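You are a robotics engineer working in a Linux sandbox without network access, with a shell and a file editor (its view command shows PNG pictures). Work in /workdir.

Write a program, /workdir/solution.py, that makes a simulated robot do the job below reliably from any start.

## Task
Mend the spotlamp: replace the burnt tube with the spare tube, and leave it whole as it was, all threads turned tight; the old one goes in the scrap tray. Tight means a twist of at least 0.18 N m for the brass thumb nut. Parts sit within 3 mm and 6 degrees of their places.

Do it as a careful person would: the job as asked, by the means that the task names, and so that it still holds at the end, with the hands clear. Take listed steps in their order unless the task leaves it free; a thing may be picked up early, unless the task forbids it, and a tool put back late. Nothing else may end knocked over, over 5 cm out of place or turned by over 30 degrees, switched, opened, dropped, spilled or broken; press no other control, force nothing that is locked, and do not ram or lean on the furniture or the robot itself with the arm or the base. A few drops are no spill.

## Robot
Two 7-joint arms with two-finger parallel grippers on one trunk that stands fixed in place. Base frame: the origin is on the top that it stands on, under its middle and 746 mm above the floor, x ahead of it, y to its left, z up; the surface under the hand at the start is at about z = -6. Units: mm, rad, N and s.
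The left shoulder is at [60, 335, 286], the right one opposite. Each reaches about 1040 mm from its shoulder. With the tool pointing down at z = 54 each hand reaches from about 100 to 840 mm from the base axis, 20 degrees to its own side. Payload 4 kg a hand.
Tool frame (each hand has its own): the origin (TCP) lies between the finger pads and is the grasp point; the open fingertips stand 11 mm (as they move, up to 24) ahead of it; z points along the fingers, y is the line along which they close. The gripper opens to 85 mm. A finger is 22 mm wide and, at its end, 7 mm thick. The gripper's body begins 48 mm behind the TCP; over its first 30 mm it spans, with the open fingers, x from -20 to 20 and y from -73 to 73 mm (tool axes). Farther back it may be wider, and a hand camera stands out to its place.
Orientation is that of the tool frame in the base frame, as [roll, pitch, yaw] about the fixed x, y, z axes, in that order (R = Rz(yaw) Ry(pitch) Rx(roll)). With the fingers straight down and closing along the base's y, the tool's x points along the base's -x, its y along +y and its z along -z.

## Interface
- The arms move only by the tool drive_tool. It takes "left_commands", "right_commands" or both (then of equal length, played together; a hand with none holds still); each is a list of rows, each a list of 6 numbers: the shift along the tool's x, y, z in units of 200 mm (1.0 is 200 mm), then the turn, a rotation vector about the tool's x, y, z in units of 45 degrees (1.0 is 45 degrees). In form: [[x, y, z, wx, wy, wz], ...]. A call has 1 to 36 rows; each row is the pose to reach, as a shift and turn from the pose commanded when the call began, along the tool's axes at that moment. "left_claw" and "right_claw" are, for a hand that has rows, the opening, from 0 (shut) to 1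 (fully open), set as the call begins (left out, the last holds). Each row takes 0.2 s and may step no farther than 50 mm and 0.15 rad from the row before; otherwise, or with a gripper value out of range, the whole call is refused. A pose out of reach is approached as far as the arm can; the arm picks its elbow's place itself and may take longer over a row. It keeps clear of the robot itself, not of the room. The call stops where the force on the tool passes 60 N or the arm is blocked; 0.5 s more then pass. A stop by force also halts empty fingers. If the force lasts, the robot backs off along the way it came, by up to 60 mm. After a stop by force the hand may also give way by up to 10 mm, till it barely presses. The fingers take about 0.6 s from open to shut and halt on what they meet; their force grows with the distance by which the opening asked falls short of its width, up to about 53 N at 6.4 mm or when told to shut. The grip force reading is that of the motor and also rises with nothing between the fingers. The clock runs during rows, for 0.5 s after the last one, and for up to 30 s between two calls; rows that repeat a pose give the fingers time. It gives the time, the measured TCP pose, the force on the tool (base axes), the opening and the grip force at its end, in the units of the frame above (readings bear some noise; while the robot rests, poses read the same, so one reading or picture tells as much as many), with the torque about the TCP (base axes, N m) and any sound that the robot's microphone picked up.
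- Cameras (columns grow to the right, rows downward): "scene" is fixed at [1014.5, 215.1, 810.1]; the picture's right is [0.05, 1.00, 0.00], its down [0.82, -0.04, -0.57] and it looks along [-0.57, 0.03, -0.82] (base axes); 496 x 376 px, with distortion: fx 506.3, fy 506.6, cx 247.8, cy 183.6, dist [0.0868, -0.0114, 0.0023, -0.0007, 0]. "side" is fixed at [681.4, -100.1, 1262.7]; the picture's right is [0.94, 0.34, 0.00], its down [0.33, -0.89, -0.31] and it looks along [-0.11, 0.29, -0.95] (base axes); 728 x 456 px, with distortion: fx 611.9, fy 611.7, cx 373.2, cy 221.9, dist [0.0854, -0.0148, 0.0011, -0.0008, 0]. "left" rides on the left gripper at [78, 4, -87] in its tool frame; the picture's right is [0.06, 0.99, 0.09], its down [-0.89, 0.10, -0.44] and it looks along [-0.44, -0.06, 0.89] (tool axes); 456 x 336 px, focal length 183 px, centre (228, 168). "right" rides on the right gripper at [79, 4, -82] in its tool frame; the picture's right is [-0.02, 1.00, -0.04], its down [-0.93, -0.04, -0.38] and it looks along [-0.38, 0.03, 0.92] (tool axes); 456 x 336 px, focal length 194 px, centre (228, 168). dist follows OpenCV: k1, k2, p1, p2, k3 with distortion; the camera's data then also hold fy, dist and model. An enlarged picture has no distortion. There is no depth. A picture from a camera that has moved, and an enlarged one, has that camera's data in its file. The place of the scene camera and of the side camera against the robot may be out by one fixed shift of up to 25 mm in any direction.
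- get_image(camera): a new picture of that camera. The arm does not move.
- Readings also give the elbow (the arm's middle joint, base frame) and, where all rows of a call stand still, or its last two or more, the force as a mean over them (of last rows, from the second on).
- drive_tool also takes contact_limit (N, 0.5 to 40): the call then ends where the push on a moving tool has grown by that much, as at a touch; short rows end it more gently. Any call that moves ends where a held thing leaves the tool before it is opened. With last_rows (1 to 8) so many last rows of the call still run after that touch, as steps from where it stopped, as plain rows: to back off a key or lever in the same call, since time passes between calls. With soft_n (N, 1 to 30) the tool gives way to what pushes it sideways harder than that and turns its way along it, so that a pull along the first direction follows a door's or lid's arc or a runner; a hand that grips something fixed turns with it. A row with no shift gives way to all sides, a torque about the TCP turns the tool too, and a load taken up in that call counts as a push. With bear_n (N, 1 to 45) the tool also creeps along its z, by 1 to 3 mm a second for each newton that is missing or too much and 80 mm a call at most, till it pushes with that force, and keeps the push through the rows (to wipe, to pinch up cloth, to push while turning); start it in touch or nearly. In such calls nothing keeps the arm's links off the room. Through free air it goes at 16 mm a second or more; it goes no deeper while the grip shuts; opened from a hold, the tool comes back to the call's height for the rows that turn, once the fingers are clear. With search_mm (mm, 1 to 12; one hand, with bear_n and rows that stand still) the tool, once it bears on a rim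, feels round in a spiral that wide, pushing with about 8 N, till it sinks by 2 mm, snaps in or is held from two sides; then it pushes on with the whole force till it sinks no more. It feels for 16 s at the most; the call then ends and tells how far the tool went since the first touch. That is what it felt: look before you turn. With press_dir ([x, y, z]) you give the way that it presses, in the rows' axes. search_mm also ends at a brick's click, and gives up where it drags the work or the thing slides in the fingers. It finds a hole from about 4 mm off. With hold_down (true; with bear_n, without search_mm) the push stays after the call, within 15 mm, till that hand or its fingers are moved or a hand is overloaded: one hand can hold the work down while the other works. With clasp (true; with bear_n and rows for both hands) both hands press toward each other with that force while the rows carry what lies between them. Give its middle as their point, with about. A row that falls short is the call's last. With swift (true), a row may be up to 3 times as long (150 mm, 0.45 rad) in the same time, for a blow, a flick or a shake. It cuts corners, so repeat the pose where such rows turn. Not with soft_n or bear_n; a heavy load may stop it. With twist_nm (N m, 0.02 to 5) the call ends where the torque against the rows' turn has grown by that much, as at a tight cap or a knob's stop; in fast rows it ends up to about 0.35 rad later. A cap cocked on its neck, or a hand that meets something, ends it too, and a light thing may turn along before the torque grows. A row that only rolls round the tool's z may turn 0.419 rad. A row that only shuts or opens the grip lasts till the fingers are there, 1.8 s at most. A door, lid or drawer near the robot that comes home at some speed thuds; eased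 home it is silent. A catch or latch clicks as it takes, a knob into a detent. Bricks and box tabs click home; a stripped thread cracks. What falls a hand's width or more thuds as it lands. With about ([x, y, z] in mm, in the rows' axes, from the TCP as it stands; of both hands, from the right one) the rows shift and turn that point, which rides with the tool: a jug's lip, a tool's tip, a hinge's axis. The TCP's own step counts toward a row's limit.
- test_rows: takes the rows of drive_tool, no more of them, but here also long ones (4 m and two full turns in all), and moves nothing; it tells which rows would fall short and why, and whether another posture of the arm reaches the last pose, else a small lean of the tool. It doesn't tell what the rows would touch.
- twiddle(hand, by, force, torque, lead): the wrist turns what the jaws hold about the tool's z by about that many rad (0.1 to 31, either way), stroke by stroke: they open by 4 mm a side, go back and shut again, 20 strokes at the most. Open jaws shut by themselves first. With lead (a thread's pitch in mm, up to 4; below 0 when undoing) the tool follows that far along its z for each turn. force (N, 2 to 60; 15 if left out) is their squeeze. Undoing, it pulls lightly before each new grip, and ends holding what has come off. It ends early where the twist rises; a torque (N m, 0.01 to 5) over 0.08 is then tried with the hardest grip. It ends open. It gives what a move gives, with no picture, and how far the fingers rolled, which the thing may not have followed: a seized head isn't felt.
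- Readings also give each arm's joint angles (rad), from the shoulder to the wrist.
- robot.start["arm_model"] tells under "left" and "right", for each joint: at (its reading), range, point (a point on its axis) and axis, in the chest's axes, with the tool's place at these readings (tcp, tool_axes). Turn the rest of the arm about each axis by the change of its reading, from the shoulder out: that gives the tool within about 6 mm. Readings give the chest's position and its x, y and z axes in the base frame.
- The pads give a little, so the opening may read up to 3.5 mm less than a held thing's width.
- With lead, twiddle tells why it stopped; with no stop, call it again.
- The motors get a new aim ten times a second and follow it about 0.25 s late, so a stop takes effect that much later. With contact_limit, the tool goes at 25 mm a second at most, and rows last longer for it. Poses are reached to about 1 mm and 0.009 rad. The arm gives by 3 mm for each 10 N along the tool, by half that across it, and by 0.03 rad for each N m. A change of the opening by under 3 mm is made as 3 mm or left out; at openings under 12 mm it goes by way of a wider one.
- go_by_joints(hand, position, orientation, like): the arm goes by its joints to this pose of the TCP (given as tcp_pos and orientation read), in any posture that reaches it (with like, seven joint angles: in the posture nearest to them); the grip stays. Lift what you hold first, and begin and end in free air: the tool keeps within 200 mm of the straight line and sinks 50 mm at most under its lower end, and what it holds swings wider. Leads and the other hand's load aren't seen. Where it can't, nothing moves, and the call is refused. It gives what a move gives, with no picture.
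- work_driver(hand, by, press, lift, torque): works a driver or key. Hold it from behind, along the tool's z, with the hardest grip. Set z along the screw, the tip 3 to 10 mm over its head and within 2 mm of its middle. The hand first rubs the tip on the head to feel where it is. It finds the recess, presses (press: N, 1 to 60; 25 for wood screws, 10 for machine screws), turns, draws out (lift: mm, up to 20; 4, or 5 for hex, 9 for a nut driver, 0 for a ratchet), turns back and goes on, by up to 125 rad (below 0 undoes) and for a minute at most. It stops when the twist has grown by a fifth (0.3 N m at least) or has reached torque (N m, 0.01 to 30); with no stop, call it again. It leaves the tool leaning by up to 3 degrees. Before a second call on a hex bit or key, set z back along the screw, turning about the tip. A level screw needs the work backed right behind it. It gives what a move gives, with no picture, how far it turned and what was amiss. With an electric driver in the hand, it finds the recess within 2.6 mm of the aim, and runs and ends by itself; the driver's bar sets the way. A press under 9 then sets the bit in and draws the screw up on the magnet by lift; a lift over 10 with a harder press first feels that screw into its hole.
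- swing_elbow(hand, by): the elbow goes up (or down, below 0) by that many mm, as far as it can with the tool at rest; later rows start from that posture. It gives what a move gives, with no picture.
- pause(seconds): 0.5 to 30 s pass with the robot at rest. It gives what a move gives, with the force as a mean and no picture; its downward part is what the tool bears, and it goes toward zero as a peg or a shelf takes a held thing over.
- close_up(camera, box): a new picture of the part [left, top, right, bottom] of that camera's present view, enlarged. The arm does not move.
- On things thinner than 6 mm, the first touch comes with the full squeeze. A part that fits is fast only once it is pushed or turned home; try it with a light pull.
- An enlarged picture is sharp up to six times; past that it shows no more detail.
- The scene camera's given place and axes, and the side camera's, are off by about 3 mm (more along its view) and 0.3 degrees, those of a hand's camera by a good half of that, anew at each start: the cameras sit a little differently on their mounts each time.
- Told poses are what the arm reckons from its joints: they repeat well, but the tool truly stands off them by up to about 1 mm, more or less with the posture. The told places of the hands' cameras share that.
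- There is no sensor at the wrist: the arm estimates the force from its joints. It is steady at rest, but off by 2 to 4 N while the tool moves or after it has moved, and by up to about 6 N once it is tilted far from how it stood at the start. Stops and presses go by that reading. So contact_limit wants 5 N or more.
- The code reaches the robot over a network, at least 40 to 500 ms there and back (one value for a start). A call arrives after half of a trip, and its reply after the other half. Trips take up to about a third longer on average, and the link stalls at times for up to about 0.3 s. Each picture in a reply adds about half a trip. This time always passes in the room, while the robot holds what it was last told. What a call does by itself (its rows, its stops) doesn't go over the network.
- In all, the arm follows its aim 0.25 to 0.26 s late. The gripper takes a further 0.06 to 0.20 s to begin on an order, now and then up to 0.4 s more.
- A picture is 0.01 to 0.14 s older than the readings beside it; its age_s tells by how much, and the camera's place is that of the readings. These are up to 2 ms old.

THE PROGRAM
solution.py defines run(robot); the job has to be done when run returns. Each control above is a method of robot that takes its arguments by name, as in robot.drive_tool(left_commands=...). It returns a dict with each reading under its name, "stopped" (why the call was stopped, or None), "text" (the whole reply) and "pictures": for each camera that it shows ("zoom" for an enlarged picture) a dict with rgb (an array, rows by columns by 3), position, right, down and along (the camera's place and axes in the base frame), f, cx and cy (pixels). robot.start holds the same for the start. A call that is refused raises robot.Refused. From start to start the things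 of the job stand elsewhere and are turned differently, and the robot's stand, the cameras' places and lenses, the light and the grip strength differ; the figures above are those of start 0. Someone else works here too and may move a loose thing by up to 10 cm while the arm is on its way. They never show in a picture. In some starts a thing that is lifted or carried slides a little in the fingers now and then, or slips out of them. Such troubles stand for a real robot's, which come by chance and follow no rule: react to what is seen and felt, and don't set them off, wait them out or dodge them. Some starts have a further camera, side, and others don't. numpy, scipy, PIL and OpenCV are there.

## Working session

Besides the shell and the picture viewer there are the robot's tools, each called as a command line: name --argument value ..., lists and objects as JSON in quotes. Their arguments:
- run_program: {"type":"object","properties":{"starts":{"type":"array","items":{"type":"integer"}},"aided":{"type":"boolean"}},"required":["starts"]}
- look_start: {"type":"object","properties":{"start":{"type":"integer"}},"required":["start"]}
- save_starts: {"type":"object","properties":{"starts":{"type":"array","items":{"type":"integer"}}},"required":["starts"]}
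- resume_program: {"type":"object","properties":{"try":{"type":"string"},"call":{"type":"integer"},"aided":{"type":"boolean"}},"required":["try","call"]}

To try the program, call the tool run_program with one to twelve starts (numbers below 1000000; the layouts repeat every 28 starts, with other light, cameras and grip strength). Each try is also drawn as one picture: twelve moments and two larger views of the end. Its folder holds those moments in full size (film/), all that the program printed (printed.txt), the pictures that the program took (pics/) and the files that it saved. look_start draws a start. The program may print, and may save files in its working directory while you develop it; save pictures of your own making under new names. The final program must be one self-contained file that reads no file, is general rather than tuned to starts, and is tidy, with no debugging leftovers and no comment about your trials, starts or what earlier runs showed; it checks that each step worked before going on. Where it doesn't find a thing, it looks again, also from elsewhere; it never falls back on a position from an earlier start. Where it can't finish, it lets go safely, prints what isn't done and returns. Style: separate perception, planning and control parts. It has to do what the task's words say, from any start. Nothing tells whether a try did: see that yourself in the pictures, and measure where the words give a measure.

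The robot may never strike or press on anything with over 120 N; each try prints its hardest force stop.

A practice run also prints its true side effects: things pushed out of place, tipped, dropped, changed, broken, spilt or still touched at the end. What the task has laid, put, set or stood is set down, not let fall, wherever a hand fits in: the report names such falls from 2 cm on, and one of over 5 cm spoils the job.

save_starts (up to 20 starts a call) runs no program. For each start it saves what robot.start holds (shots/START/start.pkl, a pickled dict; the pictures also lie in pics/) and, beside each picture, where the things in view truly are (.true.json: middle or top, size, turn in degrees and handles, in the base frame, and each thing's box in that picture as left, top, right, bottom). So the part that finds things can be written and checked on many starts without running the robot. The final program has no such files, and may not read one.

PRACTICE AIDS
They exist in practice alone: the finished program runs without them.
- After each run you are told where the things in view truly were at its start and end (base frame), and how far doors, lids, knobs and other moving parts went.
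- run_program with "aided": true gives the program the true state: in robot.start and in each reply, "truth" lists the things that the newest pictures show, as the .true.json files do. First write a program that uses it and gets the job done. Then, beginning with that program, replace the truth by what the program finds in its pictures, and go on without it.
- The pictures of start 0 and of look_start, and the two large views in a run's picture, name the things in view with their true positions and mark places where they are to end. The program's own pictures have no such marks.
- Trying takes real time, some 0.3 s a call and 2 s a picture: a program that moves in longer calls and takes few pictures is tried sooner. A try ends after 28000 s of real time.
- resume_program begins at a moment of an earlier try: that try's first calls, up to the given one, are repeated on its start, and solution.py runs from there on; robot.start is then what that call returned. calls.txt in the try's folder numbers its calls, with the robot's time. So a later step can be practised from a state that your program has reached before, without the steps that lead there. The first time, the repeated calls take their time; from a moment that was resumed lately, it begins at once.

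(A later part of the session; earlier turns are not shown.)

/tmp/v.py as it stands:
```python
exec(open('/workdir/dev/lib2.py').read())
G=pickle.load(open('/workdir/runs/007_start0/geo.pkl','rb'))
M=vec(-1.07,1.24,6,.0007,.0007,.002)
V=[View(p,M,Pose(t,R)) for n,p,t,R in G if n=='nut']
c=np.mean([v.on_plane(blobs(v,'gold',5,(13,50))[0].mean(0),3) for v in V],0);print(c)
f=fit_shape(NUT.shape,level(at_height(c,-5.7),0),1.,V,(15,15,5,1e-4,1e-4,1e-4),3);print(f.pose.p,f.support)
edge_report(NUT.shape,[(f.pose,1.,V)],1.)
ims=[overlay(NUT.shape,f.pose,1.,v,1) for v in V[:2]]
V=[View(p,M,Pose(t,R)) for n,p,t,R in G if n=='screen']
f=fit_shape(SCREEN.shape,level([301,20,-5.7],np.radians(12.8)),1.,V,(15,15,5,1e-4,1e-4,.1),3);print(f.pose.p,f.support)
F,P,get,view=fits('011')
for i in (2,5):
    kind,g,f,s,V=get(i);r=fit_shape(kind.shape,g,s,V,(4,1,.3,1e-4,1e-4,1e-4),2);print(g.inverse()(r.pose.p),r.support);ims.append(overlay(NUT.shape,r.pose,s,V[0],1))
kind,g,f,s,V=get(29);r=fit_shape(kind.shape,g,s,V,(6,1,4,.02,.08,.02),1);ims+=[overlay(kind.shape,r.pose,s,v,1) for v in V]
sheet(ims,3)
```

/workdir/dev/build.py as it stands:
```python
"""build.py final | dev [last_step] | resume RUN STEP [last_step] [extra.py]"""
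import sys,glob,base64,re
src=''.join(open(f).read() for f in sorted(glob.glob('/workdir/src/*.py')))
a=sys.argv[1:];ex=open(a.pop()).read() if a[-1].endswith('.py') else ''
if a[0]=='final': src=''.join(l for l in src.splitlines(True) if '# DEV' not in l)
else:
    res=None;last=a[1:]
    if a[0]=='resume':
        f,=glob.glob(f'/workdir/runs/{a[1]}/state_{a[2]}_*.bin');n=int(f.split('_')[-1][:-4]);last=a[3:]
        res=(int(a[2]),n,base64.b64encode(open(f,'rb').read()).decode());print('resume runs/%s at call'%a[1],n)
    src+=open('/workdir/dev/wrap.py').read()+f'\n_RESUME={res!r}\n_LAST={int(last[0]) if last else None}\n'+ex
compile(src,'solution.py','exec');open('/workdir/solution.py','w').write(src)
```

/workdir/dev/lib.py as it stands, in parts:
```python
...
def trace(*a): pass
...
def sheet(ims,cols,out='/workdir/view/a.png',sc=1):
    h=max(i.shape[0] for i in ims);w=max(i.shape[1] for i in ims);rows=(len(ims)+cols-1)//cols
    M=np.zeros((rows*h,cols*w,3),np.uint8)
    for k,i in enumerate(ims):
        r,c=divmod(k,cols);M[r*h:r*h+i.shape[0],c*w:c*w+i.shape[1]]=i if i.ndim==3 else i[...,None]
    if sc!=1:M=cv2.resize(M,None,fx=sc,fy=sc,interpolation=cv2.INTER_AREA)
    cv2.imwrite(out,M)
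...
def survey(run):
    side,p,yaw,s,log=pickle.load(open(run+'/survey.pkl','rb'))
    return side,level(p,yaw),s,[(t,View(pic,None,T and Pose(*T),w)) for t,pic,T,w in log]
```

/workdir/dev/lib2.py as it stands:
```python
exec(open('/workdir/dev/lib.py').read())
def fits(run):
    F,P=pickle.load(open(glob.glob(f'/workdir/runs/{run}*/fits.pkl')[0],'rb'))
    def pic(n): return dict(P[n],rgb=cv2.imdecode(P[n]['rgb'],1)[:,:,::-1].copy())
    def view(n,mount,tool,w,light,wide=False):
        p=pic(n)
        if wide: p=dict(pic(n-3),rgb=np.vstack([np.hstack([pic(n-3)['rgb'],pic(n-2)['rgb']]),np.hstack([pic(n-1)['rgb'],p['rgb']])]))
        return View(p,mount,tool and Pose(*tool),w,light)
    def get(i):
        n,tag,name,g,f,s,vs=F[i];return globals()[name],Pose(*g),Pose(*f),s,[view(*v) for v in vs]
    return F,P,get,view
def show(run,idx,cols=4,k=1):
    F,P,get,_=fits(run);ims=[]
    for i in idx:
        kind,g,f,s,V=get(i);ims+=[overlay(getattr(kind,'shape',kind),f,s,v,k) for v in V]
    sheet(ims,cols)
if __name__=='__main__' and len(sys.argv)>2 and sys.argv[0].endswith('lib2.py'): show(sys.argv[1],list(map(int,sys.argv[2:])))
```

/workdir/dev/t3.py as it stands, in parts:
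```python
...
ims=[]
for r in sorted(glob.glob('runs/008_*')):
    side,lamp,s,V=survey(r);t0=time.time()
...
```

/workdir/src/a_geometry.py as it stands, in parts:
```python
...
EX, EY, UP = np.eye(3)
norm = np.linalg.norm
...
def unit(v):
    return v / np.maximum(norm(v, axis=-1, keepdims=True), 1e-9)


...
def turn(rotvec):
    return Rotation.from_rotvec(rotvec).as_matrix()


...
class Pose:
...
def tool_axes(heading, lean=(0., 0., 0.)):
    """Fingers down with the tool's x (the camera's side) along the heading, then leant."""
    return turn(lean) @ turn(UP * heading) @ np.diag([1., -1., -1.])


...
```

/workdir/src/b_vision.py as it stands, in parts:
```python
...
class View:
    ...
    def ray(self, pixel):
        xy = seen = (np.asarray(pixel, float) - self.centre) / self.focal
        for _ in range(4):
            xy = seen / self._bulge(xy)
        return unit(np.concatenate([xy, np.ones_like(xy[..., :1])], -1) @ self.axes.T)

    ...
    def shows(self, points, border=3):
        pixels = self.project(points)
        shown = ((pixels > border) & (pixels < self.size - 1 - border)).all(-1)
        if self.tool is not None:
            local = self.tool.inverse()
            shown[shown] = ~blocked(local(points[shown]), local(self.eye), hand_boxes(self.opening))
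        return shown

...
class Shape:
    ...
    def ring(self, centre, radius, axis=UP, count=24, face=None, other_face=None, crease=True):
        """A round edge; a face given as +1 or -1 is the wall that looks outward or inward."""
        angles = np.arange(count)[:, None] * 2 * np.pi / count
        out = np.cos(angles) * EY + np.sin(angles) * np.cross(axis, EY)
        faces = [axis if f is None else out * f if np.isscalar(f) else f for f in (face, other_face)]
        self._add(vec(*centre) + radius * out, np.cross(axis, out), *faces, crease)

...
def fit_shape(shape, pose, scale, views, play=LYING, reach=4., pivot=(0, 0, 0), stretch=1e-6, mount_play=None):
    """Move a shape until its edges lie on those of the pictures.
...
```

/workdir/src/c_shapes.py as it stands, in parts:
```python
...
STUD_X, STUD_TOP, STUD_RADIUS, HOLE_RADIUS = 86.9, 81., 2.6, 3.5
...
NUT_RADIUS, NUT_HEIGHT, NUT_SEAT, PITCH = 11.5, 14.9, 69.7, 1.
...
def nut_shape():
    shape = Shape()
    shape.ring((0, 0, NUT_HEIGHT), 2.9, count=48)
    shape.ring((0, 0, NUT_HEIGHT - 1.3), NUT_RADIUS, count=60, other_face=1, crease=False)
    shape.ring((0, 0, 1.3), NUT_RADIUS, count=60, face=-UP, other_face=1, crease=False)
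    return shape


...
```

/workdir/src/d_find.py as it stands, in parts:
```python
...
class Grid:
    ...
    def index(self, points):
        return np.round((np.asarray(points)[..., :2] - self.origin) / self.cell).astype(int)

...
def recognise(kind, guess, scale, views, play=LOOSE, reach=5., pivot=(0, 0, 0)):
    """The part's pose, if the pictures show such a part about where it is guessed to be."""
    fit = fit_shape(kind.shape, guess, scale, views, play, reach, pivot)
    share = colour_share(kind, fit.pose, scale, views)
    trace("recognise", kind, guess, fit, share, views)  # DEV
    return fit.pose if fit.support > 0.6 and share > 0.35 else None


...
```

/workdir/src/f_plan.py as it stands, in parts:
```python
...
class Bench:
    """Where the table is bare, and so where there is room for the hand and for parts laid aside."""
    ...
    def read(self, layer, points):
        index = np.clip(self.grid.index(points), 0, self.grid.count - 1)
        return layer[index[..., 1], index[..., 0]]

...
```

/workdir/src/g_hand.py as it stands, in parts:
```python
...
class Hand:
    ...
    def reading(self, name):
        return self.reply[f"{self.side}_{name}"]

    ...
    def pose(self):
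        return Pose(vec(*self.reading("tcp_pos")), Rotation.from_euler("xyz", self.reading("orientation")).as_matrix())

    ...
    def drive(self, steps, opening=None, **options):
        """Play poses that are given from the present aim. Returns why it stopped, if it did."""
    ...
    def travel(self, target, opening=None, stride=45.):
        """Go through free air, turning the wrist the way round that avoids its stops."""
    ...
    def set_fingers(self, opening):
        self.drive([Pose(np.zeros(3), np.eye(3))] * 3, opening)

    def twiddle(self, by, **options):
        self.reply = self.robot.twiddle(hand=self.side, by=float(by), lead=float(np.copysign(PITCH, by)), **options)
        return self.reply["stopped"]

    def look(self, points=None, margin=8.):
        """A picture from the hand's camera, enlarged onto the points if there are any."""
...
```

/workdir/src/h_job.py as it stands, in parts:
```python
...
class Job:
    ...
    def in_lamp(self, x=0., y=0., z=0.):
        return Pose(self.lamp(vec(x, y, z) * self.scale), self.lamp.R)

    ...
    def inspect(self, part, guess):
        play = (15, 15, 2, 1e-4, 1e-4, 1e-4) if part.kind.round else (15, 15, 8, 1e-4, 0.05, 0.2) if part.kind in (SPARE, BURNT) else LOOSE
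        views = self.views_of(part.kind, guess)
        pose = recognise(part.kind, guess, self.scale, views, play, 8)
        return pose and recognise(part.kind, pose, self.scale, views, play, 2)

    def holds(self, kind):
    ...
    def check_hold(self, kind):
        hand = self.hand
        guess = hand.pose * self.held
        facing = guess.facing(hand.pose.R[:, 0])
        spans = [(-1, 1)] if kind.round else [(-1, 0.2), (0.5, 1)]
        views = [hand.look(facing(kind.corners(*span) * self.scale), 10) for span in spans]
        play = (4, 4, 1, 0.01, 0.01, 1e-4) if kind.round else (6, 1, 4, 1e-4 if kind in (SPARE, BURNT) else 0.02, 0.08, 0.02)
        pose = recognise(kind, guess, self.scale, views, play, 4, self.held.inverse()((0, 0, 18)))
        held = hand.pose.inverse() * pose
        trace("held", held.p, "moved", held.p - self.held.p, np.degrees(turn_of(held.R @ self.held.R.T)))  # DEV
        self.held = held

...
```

View /workdir/view/a.png

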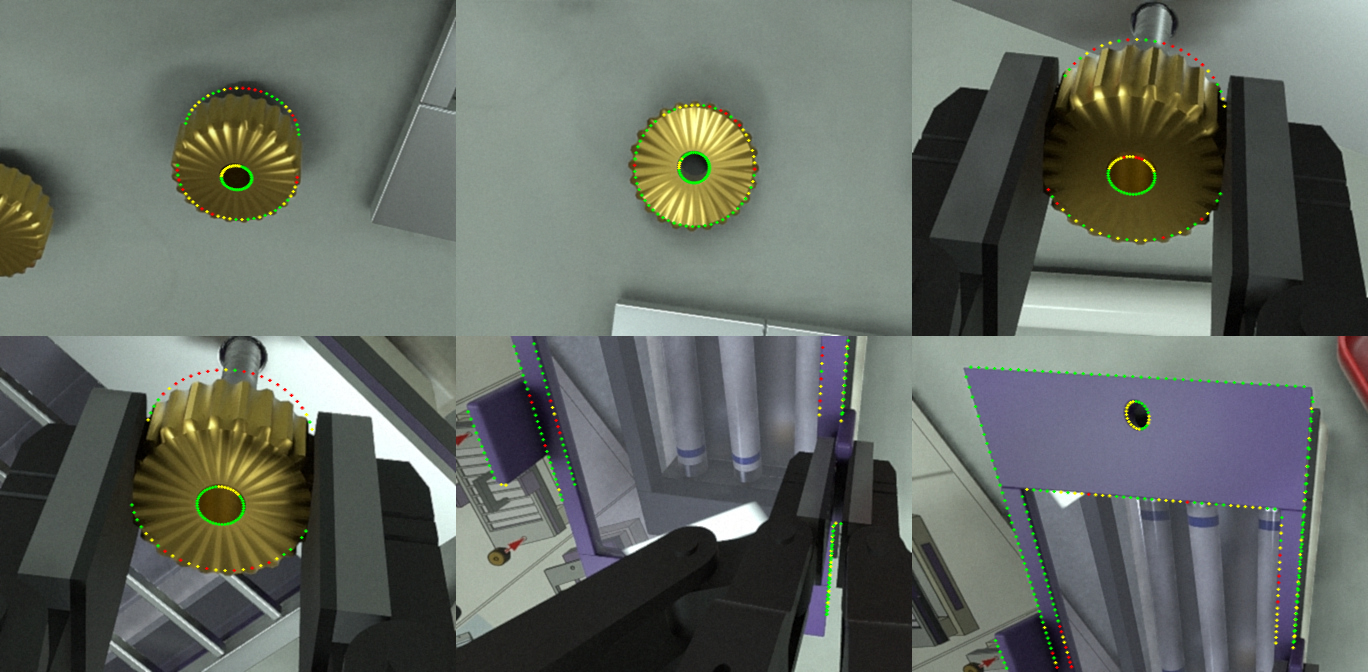

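```bash
cd /workdir && python3 - <<'E'
p=open('src/c_shapes.py').read()
p=p.replace("(0, 0, NUT_HEIGHT), 2.9, count=48","(0, 0, NUT_HEIGHT - 0.2), 3., count=48").replace("NUT_HEIGHT - 1.3)","NUT_HEIGHT - 0.7)").replace("ring((0, 0, 1.3), NUT_RADIUS","ring((0, 0, 3.8), NUT_RADIUS")
open('src/c_shapes.py','w').write(p)
p=open('src/d_find.py').read()
p=p.replace('''    fit = fit_shape(kind.shape, guess, scale, views, play, reach, pivot)
''','''    fit = max((fit_shape(kind.shape, guess, scale, views, play, width, pivot) for width in (1.2, 3., reach)),
              key=lambda f: f.support)
''')
open('src/d_find.py','w').write(p)
p=open('src/h_job.py').read()
p=p.replace('''        pose = recognise(part.kind, guess, self.scale, views, play, 8)
        return pose and recognise(part.kind, pose, self.scale, views, play, 2)
''','''        return recognise(part.kind, guess, self.scale, views, play, 8)
''').replace("(4, 4, 1, 0.01, 0.01, 1e-4) if kind.round","(4, 1, 0.2, 1e-4, 1e-4, 1e-4) if kind.round").replace("(15, 15, 2, 1e-4, 1e-4, 1e-4) if part.kind.round","(15, 15, 0.3, 1e-4, 1e-4, 1e-4) if part.kind.round")
open('src/h_job.py','w').write(p)
E
python3 /tmp/v.py | head -4
cat > dev/lg.sh <<'E'
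#!/bin/bash
# lg.sh RUN [pattern]
grep -E "${2:-^(==|  \*)|STOP|twidd|Error|real}" /workdir/runs/$1*/log.txt | sed -E "s/np.float64//g; s/ +/ /g; s/'TRUE', //; s/recognise //; s/STOP stopped in/STOP/; s/\((left|right) hand\)//; s/[']//g; s/\.0([],])/\1/g; s/,//g" | cut -c1-${W:-210}
E
chmod +x dev/lg.sh; python3 dev/build.py resume 011_start0 7
```

```text
[429.71  99.08   3.  ]
[429.74  99.1   -5.61] 0.9722222222222222
  0 [ 0.  -0.  14.7] o d [ 0.03 -0.02 -0.1  -0.02] mad 0.15 w 1.00 n 192
  1 [-0.  -0.  14.2] o d [-0.02 -0.11  0.17  0.02] mad 0.16 w 0.98 n 138
resume runs/011_start0 at call 137
```

resume_program --try "runs/011_start0" --call 137 --aided true

```text
start 0: the program ran to its end; ended at 933 s after 166 calls; force stops 0; side effects: none; picture: runs/012_start0/film.png
truly, at the start (base frame, mm): lamp housing middle [456.0, 319.0, 35.0], turned 13.0 degrees; tube middle [463.0, 288.0, 34.0], turned 13.0 degrees; spare tube middle [665.0, 380.0, 2.0], turned -56.0 degrees; tube middle [449.0, 350.0, 34.0], turned 13.0 degrees; tube retainer middle [456.0, 319.0, 48.0], turned 13.0 degrees; filter screen middle [456.0, 319.0, 65.0], turned 13.0 degrees; safety grille middle [456.0, 319.0, 74.0], turned 13.0 degrees; brass thumb nut middle [372.0, 300.0, 73.0], turned -147.0 degrees; brass thumb nut middle [541.0, 338.0, 73.0], turned -134.0 degrees; burnt tube middle [456.0, 319.0, 34.0], turned 13.0 degrees; scrap top [579.0, 201.0, -2.0], turned 145.0 degrees; spotlamp leaflet middle [348.0, 508.0, 118.0], turned 41.0 degrees; scrap tray middle [579.0, 201.0, 8.0], turned 145.0 degrees
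truly, at the end (base frame, mm): lamp housing middle [456.0, 319.0, 35.0], turned 13.0 degrees; tube middle [463.0, 287.0, 34.0], turned 13.0 degrees; spare tube middle [457.0, 319.0, 34.0], turned 13.0 degrees; tube middle [449.0, 349.0, 34.0], turned 13.0 degrees; tube retainer middle [456.0, 318.0, 48.0], turned 13.0 degrees; filter screen middle [457.0, 318.0, 65.0], turned 13.0 degrees; safety grille middle [457.0, 318.0, 74.0], turned 13.0 degrees; brass thumb nut middle [371.0, 299.0, 72.0], turned -84.0 degrees; brass thumb nut middle [651.0, 422.0, 2.0], turned 42.0 degrees; burnt tube middle [579.0, 201.0, 5.0], turned 55.0 degrees; scrap top [579.0, 201.0, -2.0], turned 145.0 degrees; spotlamp leaflet middle [348.0, 508.0, 118.0], turned 41.0 degrees; scrap tray middle [579.0, 201.0, 8.0], turned 145.0 degrees; ointment mill leaflet middle [123.0, 607.0, 118.0], turned -136.0 degrees
```

```bash
cd /workdir; W=330 dev/lg.sh 012
```

```text
== step 7 fit_spare [] call 137
 * #0 housing HOUSING [456.32 318.39 -4.65] yaw 12.5 tilt 0.0 d [-0.05 0.12 0.04] sup 0.94 col 1.00 ([456 319 35] 13 0 -6.0)
 * #1 SPARE [665.35 379.9 3.1 ] yaw 123.9 tilt 0.2 d [ 0.71 -0.37 -4.63] sup 0.96 col 0.95 ([665 380 2] -56 0 -6.0)
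 * #2 SPARE [455.99 319.05 68.11] yaw -167.3 tilt 0.2 d [0.13 0.17 0.41] sup 0.97 col 0.95 ([456 319 66] 13 0 58.0)
 * held [-0.05 0.19 18.69] moved [-0.13 0.17 -0.41] [0. 0.12 0.15]
 * trimmed [[ 0.13 0.16 18.48] [ 0.11 0.27 18.33]]
160 drive l 20 {contac: 6.5} t 543.7 [457.2 319.2 54.3] h12.8 [-0.3 0.5] F [-0.1 0.2 -1] Tz 0.15 w 14.8 g 21.0 j 0.67 STOP row 20 : touch 
 * lowered [0.73 0.59 0.6 ]
 * #3 housing HOUSING [456.44 318.15 -4.61] yaw 12.5 tilt 0.0 d [ 0.06 -0.25 0.04] sup 0.94 col 1.00 ([456 319 35] 13 0 -6.0)
 * #4 SPARE [457.32 318.86 34.78] yaw 12.5 tilt 0.6 d [ 1.01 0.5 -0.27] sup 0.93 col 0.95 ([457 320 34] 13 11 25.0)
== step 8 put_back [tube retainer] call 166
 * #5 RETAINER [249.28 -82.04 -4.02] yaw 12.2 tilt 0.2 d [ 0.11 -0.58 -0.48] sup 0.96 col 0.98 ([249 -82 0] 12 0 -6.0)
 * #6 RETAINER [455.92 318.53 93.57] yaw 12.6 tilt 0.3 d [-0.38 0.1 0.19] sup 1.00 col 0.96 ([456 319 97] 13 0 91.0)
 * held [-0.07 48.52 26.01] moved [-0.38 -0.1 -0.19] [-0.03 0.13 0.2 ]
 * trimmed [[ 0.27 -0.06 35.41] [ 0.3 -0.18 35.16]]
185 drive l 27 {contac: 6.5} t 582.4 [445.9 364.9 70.8] h12.8 [-0.2 -0. ] F [0.4 0.2 2.7] Tz 0.18 w 8.5 g 52.2 j 0.705 STOP row 25 : touch 
 * lowered [ 0.1 -0.55 0.63]
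 * #7 RETAINER [456.54 317.7 44.89] yaw 12.5 tilt 0.0 d [ 0. -0.47 0.81] sup 0.99 col 0.98 ([457 318 48] 13 0 43.0)
 * seat [ 0. -0.47 49.3 ]
== step 9 put_back [filter screen] call 191
 * #8 SCREEN [224.01 183.31 -3.75] yaw 12.3 tilt 0.1 d [-0.73 -0.09 -0.2 ] sup 0.97 col 0.98 ([224 184 5] 13 0 -6.0)
 * #9 SCREEN [456.29 317.75 93.15] yaw 12.5 tilt 0.3 d [ 0.16 -0.68 -0.02] sup 0.95 col 0.36 ([456 318 102] 13 0 91.0)
 * held [ -0.15 -54.44 32.16] moved [0.16 0.68 0.02] [-0.05 -0.13 0.18]
 * trimmed [[-0.17 0.28 24.48] [-0.21 0.44 23.88]]
212 drive l 22 {contac: 6.5} t 621.6 [468.8 265 88.4] h12.7 [ 0.1 -0.2] F [0.3 0.6 -0.1] Tz 0.03 w 4.8 g 50.3 j 0.405 STOP row 22 : touch 
 * lowered [ 0.37 -0.15 0.75]
 * #10 SCREEN [456.92 317.94 56.23] yaw 12.5 tilt 0.0 d [ 0.42 -0.32 0.9 ] sup 0.96 col 0.98 ([457 318 65] 13 0 54.0)
 * seat [ 0.42 -0.32 60.6 ]
== step 10 put_back [safety grille] call 218
 * #11 GRILLE [248.31 50.9 -4.33] yaw 12.3 tilt 0.3 d [ 0.33 -0.13 -0.3 ] sup 0.96 col 0.90 ([248 51 8] 13 0 -6.0)
 * #12 GRILLE [454.81 318.71 92.88] yaw 12.4 tilt 0.3 d [-0.66 0.06 0.9 ] sup 0.98 col 0.89 ([455 319 104] 13 0 90.0)
 * held [-1.01 0.31 34.52] moved [-0.65 -0.06 -0.91] [-0.07 -0.1 0.34]
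 * trimmed [[ 0.32 -0.16 17.65] [ 0.23 0.23 17.79]]
236 drive l 20 {contac: 6.5} t 656.7 [457.8 318.3 96.5] h12.6 [0.2 0.2] F [1.1 1.4 -0.1] Tz 0.28 w 7.2 g 52.4 j 0.531 STOP row 18 : touch 
 * lowered [ 0.54 -0.19 0.82]
 * #13 GRILLE [456.74 317.73 61.35] yaw 12.4 tilt 0.0 d [ 0.2 -0.48 0.2 ] sup 0.97 col 0.90 ([457 319 74] 13 0 60.0)
 * seat [ 0.2 -0.48 65.7 ]
== step 11 start_nut [first thumb nut 1] call 242
 * #14 stud STUDS [456.81 318.73 -4.61] yaw 12.5 tilt 0.0 d [0.49 0.48 0. ] sup 1.00 col 1.00 ([456 319 35] 13 0 -6.0)
 * #15 NUT [380.57 145.71 -4.61] yaw -0.0 tilt 0.0 d [ 0.4 -0.62 0. ] sup 0.94 col 0.95 ([381 146 2] -174 0 -6.0)
 * #16 NUT [540.77 337.6 93.16] yaw 29.9 tilt 0.0 d [-0.78 0.34 0.06] sup 0.97 col 0.95 ([542 338 99] -144 0 92.0)
 * held [-0.53 -0.05 26.54] moved [-0.84 0.09 -0.06] [ 0. -0. -0.]
 * trimmed [[-0.04 0.02 6.77] [-0.04 0.02 6.77]]
264 drive l 16 {contac: 6.5} t 694.8 [542.5 336.9 103.3] h0.0 [ 0.1 -0. ] F [0.4 1.8 -0.4] Tz 0.1 w 23.2 g 52.7 j 0.665 STOP row 7 : touch 
 * lowered [ 0.36 -0.08 5.07]
== step 12 tighten_nut [first thumb nut 1] call 264
265 twidd l 0 {by: 15 lead: 1 force: 20 torque: 0.3} t 715.3 [542.9 337 100.4] h40.3 [-0.1 0.3] F [1.6 1.1 -0.1] Tz 0.21 w 0.0 g 42.8 j 0.131 STOP the grip shut on nothing [fingers rolled: 2.443 strokes: 2]
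 * #17 NUT [541.13 336.4 65.36] yaw 12.5 tilt 0.0 d [-0.62 -0.56 -0. ] sup 0.30 col 0.00 ([651 422 2] 42 0 -6.0)
== step 13 start_nut [second thumb nut -1] call 270
 * #18 stud STUDS [457.47 318. -4.61] yaw 12.5 tilt 0.0 d [ 0.98 -0.37 0. ] sup 1.00 col 1.00 ([456 319 35] 13 0 -6.0)
 * #19 NUT [391.39 76.29 -4.61] yaw 0.0 tilt 0.0 d [-0.88 0.55 -0. ] sup 0.94 col 0.95 ([392 77 2] -174 0 -6.0)
 * #20 NUT [370.85 299.3 92.23] yaw 29.7 tilt 0.4 d [-0.21 0.09 0.05] sup 0.98 col 0.95 ([371 299 99] -144 0 91.0)
 * held [ 0.15 -0.25 27.17] moved [-0.23 0.02 -0.05] [ 0. -0. 0.]
 * trimmed [[-0.02 0.02 7.03] [-0.02 0.02 7.03]]
292 drive l 16 {contac: 6.5} t 753.4 [371.2 298.7 97.8] h0.1 [0.1 0. ] F [-0.3 1.2 -1.2] Tz 0.26 w 23.2 g 52.9 j 0.876 STOP row 11 : touch 
 * lowered [ 0.09 -0.24 -1.07]
== step 14 tighten_nut [second thumb nut -1] call 292
293 twidd l 0 {by: 15 lead: 1 force: 20 torque: 0.3} t 814.5 [371.5 299.1 96.1] h-140.2 [-0.1 -0.6] F [-0.1 2.2 -0.6] Tz -0.02 w 35.2 g 0.0 j 3.065 [fingers rolled: 14.992 strokes: 6]
295 twidd l 0 {by: 15 lead: 1 force: 20 torque: 0.3} t 885.3 [371.8 298.6 93.6] h-99.7 [-0.7 0. ] F [1.4 0.2 -1.5] Tz 0.13 w 35.2 g 0.0 j 2.513 [fingers rolled: 14.992 strokes: 6]
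297 twidd l 0 {by: 15 lead: 1 force: 20 torque: 0.3} t 925.3 [371.5 298.7 92.8] h-58.9 [-0.8 0. ] F [1.9 -0.3 -1.2] Tz 0.05 w 34.8 g 0.0 j 1.915 STOP the twist at the wrist rose to the torque asked for [fingers rolled: 6.475 strokes: 4]
 * #21 NUT [371.16 298.5 65.34] yaw 12.5 tilt 0.0 d [-0.26 -0.69 -0.03] sup 0.96 col 0.95 ([371 299 72] -84 0 64.0)
real 472 s cpu 4
```

```bash
cd /workdir && python3 dev/lib2.py 012 14 18 16 20 21; cat > /tmp/ex.py <<'E'
def extra(job):
    hand=job.hand;r=job.robot;I=Pose(np.zeros(3),np.eye(3))
    def tr():
        hand.look(job.in_lamp(STUD_X,0,80).p,20);trace([(t['centre'],t['yaw'],t['tilt']) for t in _TRUTH if 'nut' in t['name'] or 'housing' in t['name']])
    hand.drive([I]*2,bear_n=8,search_mm=3);tr()
    trace(hand.reply['text'][-400:])
    for _ in range(4):
        if hand.twiddle(15,force=20,torque=0.05):break
        tr()
    tr()
    hand.twiddle(15,force=20,torque=0.2);tr()
    hand.twiddle(15,force=20,torque=0.3);tr()
    hand.travel(Pose(hand.pose.p,tool_axes(1.5)))
    hand.set_fingers(0);hand.reply=r.pause(seconds=2)
    for k in range(14):
        hand.drive([Pose(np.zeros(3),turn(UP*a)) for a in (0.04,0.08,.08,.08,.08)]);tr();trace(hand.reading('wrist_torque'))
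    hand.set_fingers(36);tr()
E
python3 dev/build.py resume 012_start0 12 12 /tmp/ex.py
```

```text
resume runs/012_start0 at call 264
```

View /workdir/view/a.png

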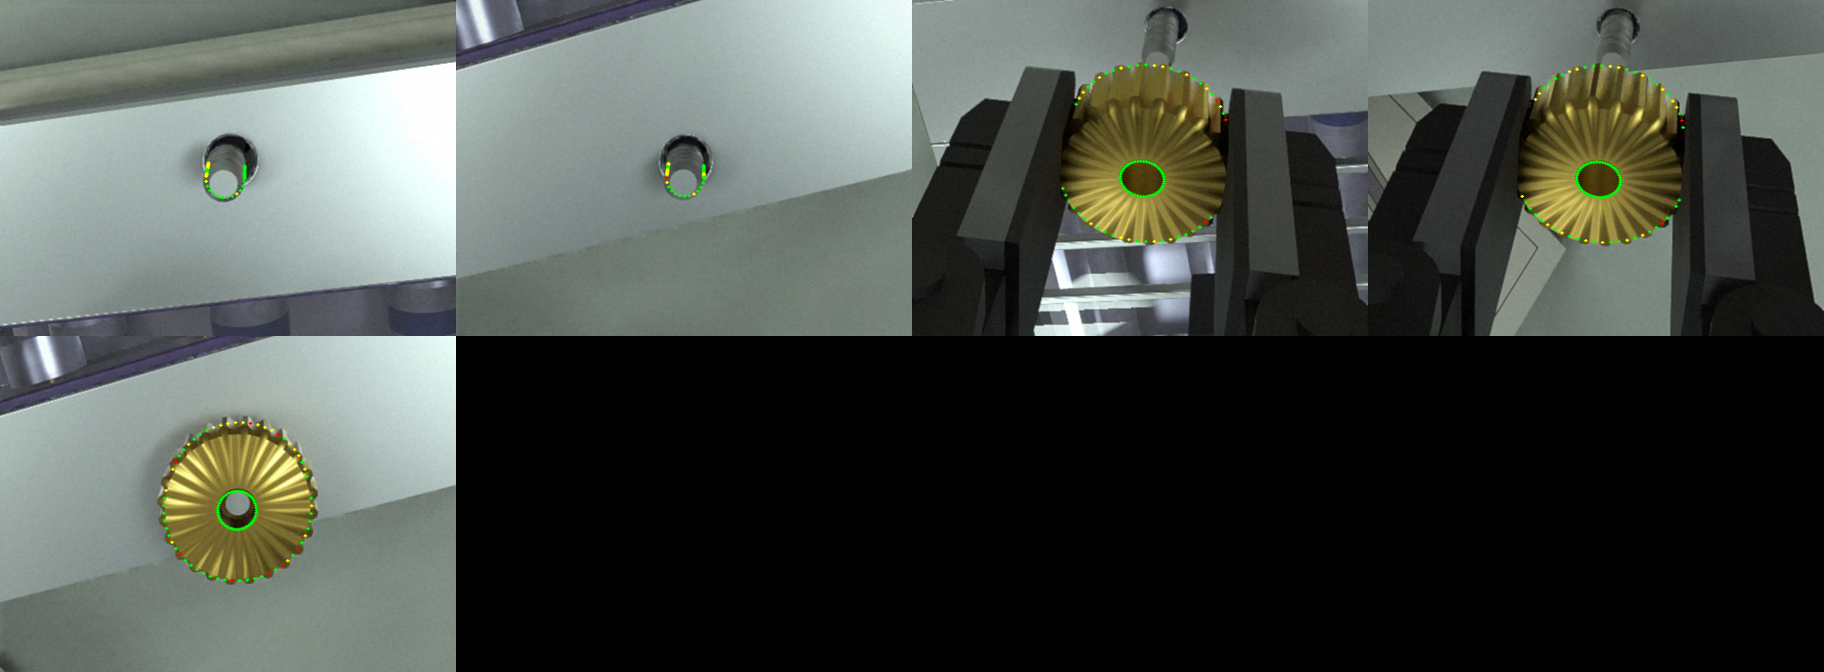

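resume_program --try "runs/012_start0" --call 264 --aided true

```text
start 0: the program ran to its end; ended at 952 s after 45 calls; force stops 0; side effects: the hand isn't clear of uv retainer; picture: runs/013_start0/film.png
truly, at the start (base frame, mm): lamp housing middle [456.0, 319.0, 35.0], turned 13.0 degrees; tube middle [463.0, 288.0, 34.0], turned 13.0 degrees; spare tube middle [665.0, 380.0, 2.0], turned -56.0 degrees; tube middle [449.0, 350.0, 34.0], turned 13.0 degrees; tube retainer middle [456.0, 319.0, 48.0], turned 13.0 degrees; filter screen middle [456.0, 319.0, 65.0], turned 13.0 degrees; safety grille middle [456.0, 319.0, 74.0], turned 13.0 degrees; brass thumb nut middle [372.0, 300.0, 73.0], turned -147.0 degrees; brass thumb nut middle [541.0, 338.0, 73.0], turned -134.0 degrees; burnt tube middle [456.0, 319.0, 34.0], turned 13.0 degrees; scrap top [579.0, 201.0, -2.0], turned 145.0 degrees; spotlamp leaflet middle [348.0, 508.0, 118.0], turned 41.0 degrees; scrap tray middle [579.0, 201.0, 8.0], turned 145.0 degrees
truly, at the end (base frame, mm): lamp housing middle [456.0, 319.0, 35.0], turned 13.0 degrees; tube middle [463.0, 288.0, 34.0], turned 13.0 degrees; spare tube middle [457.0, 320.0, 34.0], turned 13.0 degrees; tube middle [449.0, 350.0, 34.0], turned 13.0 degrees; tube retainer middle [456.0, 318.0, 48.0], turned 13.0 degrees; filter screen middle [457.0, 319.0, 65.0], turned 13.0 degrees; safety grille middle [457.0, 319.0, 74.0], turned 13.0 degrees; brass thumb nut middle [392.0, 77.0, 2.0], turned -174.0 degrees; brass thumb nut middle [541.0, 338.0, 72.0], turned -102.0 degrees; burnt tube middle [579.0, 201.0, 5.0], turned 55.0 degrees; scrap top [579.0, 201.0, -2.0], turned 145.0 degrees; scrap tray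 middle [579.0, 201.0, 8.0], turned 145.0 degrees; tube rest middle [761.0, 355.0, 4.0], turned 9.0 degrees; spotlamp leaflet middle [348.0, 508.0, 118.0], turned 41.0 degrees
```

```bash
cd /workdir; W=420 dev/lg.sh 013 .
```

```text
265 drive l 2 {bear_n: 8 search: 3} t 700.1 [540.3 338 97.1] h0.0 [ 0.1 -0.1] F [0.3 2.3 0.4] Tz 0.01 w 23.2 g 52.9 j 0.682 STOP row 2 : it sank and bears again or is held from two sides [the left tool went since the first touch: [-2 0.9 -5.9]]
 * [([456 319 35] 13 0) ([392 77 2] -174 0) ([541 338 77] -144 0)]
 * 6 1.639 1.906]right_elbow: [17.2 -347.9 704.1]left joints allow a turn about the tools z of: [2.793 -4.014]the left tool went since the first touch: [-2 0.9 -5.9]chest position: [-0 -0 285.8]chest axes: [[1 0 0] [0 1 0] [0 0 1]]stopped in row 2 : it sank and bears again or is held from two sides; the commanded pose is now the measured one
267 twidd l 0 {by: 15 lead: 1 force: 20 torque: 0.05} t 772.3 [541.2 338.6 95.8] h-139.5 [-0.8 0.4] F [0.2 0.8 -0.5] Tz -0.12 w 35.2 g 0.1 j 3.063 [fingers rolled: 14.992 strokes: 6]
 * [([456 319 35] 13 0) ([392 77 2] -174 0) ([541 338 75] 76 0)]
269 twidd l 0 {by: 15 lead: 1 force: 20 torque: 0.05} t 833.5 [541.5 338.6 93.5] h-139.9 [0.1 0.6] F [0.9 0.3 -0.6] Tz 0.0 w 35.2 g 0.0 j 3.061 [fingers rolled: 12.566 strokes: 5]
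 * [([456 319 35] 13 0) ([392 77 2] -174 0) ([541 339 73] 76 0)]
271 twidd l 0 {by: 15 lead: 1 force: 20 torque: 0.05} t 888.9 [540.8 338.5 92.2] h-15.8 [0.1 1.1] F [1 0.3 -2.1] Tz -0.09 w 34.8 g 0.0 j 1.15 STOP the twist at the wrist rose to the torque asked for [fingers rolled: 8.011 strokes: 5]
 * [([456 319 35] 13 0) ([392 77 2] -174 0) ([541 339 72] -40 0)]
273 twidd l 0 {by: 15 lead: 1 force: 20 torque: 0.2} t 901.8 [540.8 338.7 91.9] h-50.9 [0.5 0.5] F [-0.1 0.6 -2.2] Tz 0.07 w 35.5 g 0.0 j 1.717 STOP the twist at the wrist rose to the torque asked for [fingers rolled: 0.367 strokes: 2]
 * [([456 319 35] 13 0) ([392 77 2] -174 0) ([541 339 72] -78 0)]
275 twidd l 0 {by: 15 lead: 1 force: 20 torque: 0.3} t 913.6 [540.6 338.9 91.8] h-62.4 [0.8 0.3] F [-0.1 -0.1 -1] Tz 0.06 w 35.5 g 0.0 j 1.901 STOP the twist at the wrist rose to the torque asked for [fingers rolled: 0.017 strokes: 2]
 * [([456 319 35] 13 0) ([392 77 2] -174 0) ([541 339 72] -92 0)]
277 drive l 22 t 918.9 [540.9 339.2 91.7] h86.1 [-0.1 0.1] F [-0.1 0.9 -2.5] Tz 0.1 w 35.5 g 0.1 j -0.518 
278 drive l 3 {left_c: 0.0} t 920.6 [541.1 339.2 91.8] h86.2 [-0.2 -0. ] F [0.2 0.7 -2.7] Tz 0.18 w 23.2 g 53.1 j -0.52 
279 pause l 0 {second: 2} t 923.2 [541.1 339.1 91.8] h86.3 [-0.1 -0. ] F [0.5 0.3 -2.6] Tz 0.3 w 23.2 g 53.0 j -0.522 
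280 drive l 5 t 924.9 [541.2 339.4 91.7] h82.2 [-0.1 0. ] F [1.5 2.9 -1.6] Tz 0.43 w 23.5 g 52.7 j -0.454 
 * [([456 319 35] 13 0) ([392 77 2] -174 0) ([541 339 72] -94 0)]
 * [0.13 0.11 0.43]
282 drive l 5 t 926.9 [541.2 339.1 91.7] h77.8 [0. 0.] F [0.9 0.1 -1.1] Tz 0.26 w 23.5 g 52.6 j -0.38 
 * [([456 319 35] 13 0) ([392 77 2] -174 0) ([541 339 72] -97 0)]
 * [0.16 0.14 0.26]
284 drive l 5 t 928.7 [541.3 339 91.6] h73.0 [ 0.1 -0.1] F [2.6 1.9 -1.7] Tz 0.11 w 24.0 g 52.2 j -0.302 
 * [([456 319 35] 13 0) ([392 77 2] -174 0) ([541 339 72] -98 0)]
 * [0.39 0.37 0.11]
286 drive l 5 t 930.7 [541.2 338.3 91.5] h68.2 [ 0.2 -0. ] F [1.6 -0.9 -0.5] Tz 0.09 w 24.0 g 53.2 j -0.225 
 * [([456 319 35] 13 0) ([392 77 2] -174 0) ([541 338 72] -98 0)]
 * [0.36 0.29 0.09]
288 drive l 5 t 932.5 [541.4 338.8 91.5] h63.4 [-0. -0.1] F [4.1 0.2 -1.8] Tz 0.18 w 24.5 g 52.6 j -0.14 
 * [([456 319 35] 13 0) ([392 77 2] -174 0) ([541 338 72] -99 0)]
 * [0.05 0.11 0.18]
290 drive l 5 t 934.4 [541.1 338.3 91.5] h58.7 [-0.1 -0.2] F [4.1 -0.3 -0.5] Tz 0.28 w 24.0 g 52.6 j -0.059 
 * [([456 319 35] 13 0) ([392 77 2] -174 0) ([541 338 72] -99 0)]
 * [0.19 0.48 0.28]
292 drive l 5 t 936.3 [541.1 338.3 91.4] h54.0 [-0.2 -0.1] F [1.1 -1.7 -0.9] Tz 0.0 w 24.0 g 53.2 j 0.017 
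 * [([456 319 35] 13 0) ([392 77 2] -174 0) ([541 338 72] -99 0)]
 * [-0.04 0.21 0]
294 drive l 5 t 938.2 [541.6 339 91.4] h49.4 [-0.1 -0.2] F [3.5 -0.4 -0.9] Tz -0.03 w 23.5 g 52.4 j 0.094 
 * [([456 319 35] 13 0) ([392 77 2] -174 0) ([541 339 72] -99 0)]
 * [0.03 -0.03 -0.03]
296 drive l 5 t 940.1 [541.9 339.2 91.4] h45.2 [-0.1 -0.1] F [3.3 -1.4 -0.8] Tz 0.17 w 23.2 g 52.8 j 0.169 
 * [([456 319 35] 13 0) ([392 77 2] -174 0) ([541 339 72] -99 0)]
 * [0.22 0.01 0.17]
298 drive l 5 t 942.0 [541.8 339 91.3] h41.1 [-0.2 -0.1] F [2.7 -0.5 -0.9] Tz 0.48 w 23.5 g 52.2 j 0.236 
 * [([456 319 35] 13 0) ([392 77 2] -174 0) ([541 339 72] -100 0)]
 * [-0.16 -0.15 0.48]
300 drive l 5 t 943.8 [541.4 338.7 91.3] h36.3 [-0.2 -0.3] F [3 -2.3 -1] Tz 0.31 w 23.5 g 52.9 j 0.318 
 * [([456 319 35] 13 0) ([392 77 2] -174 0) ([541 339 72] -100 0)]
 * [0.34 0.17 0.31]
302 drive l 5 t 945.7 [541.1 338.3 91.3] h31.8 [-0.1 0. ] F [3.5 -1.6 -0.6] Tz 0.48 w 24.0 g 53.0 j 0.389 
 * [([456 319 35] 13 0) ([392 77 2] -174 0) ([541 338 72] -101 0)]
 * [0.18 0.28 0.48]
304 drive l 5 t 947.6 [541.1 338.2 91.3] h27.0 [-0.1 -0. ] F [2.9 -1.1 0] Tz 0.37 w 24.0 g 52.2 j 0.468 
 * [([456 319 35] 13 0) ([392 77 2] -174 0) ([541 338 72] -102 0)]
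 * [0.48 0.14 0.37]
306 drive l 5 t 949.5 [540.7 338.1 91.2] h22.3 [-0. -0.] F [0.7 -0.3 -0.4] Tz 0.25 w 24.5 g 53.3 j 0.545 
 * [([456 319 35] 13 0) ([392 77 2] -174 0) ([541 338 72] -102 0)]
 * [0.13 0.23 0.25]
308 drive l 3 {left_c: 0.42} t 951.2 [540.7 338.9 92.5] h22.2 [0. 0.] F [1 0 -1.8] Tz -0.11 w 36.0 g 0.0 j 0.546 
 * [([456 319 35] 13 0) ([392 77 2] -174 0) ([541 338 72] -102 0)]
real 427 s cpu 1
```

```bash
cd /workdir
cat >> src/d_find.py <<'E'
def tall_things(views, table):
    """Points, found by parallax, on patterned things that stand higher than the lamp."""
    sift, points = cv2.SIFT_create(contrastThreshold=0.02), [np.empty((0, 3))]
    features = [(view, *sift.detectAndCompute(cv2.cvtColor(view.rgb, cv2.COLOR_RGB2GRAY), None)) for view in views]
    for (one, keys, looks), (two, other_keys, other_looks) in combinations(features, 2):
        if norm(one.eye - two.eye) < 60 or min(len(keys), len(other_keys)) < 2:
            continue
        pairs = cv2.BFMatcher(crossCheck=True).match(looks, other_looks)
        a = one.ray([keys[pair.queryIdx].pt for pair in pairs])
        b = two.ray([other_keys[pair.trainIdx].pt for pair in pairs])
        across, base = np.cross(a, b), two.eye - one.eye
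        found = one.eye + a * ((np.cross(base, b) * across).sum(1) / ((across ** 2).sum(1) + 1e-9))[:, None]
        points.append(found[(np.abs(unit(across) @ base) < 1.8) & (norm(across, axis=1) > 0.1)
                            & one.shows(found) & two.shows(found)])
    points = np.concatenate(points)
    points = points[(points[:, 2] > table + 45) & (points[:, 2] < table + 320)]
    return points[(norm(points[:, None] - points, axis=2) < 30).sum(1) > 4]


E
cat > /tmp/v.py <<'E'
exec(open('/workdir/dev/lib.py').read())
ims=[]
for r in sorted(glob.glob('runs/008_*')):
    side,lamp,s,V=survey(r);t0=time.time()
    W=[v for t,v in V if t=='over'];B=Bench(W,lamp,s);im=np.dstack([B.bare*120,B.low*120,B.bare*120]).astype(np.uint8)
    P=tall_things([v for t,v in V if t in('over','far')],lamp.p[2]);print(len(P),time.time()-t0)
    for p in P: cv2.circle(im,tuple(B.grid.index(p)),1,(0,int(255-p[2]*.8),255),-1)
    ims.append(im[::-1])
sheet(ims,4)
E
python3 /tmp/v.py
```

```text
64 0.4899139404296875
4 0.38527774810791016
9 0.417529821395874
6 0.4298710823059082
```

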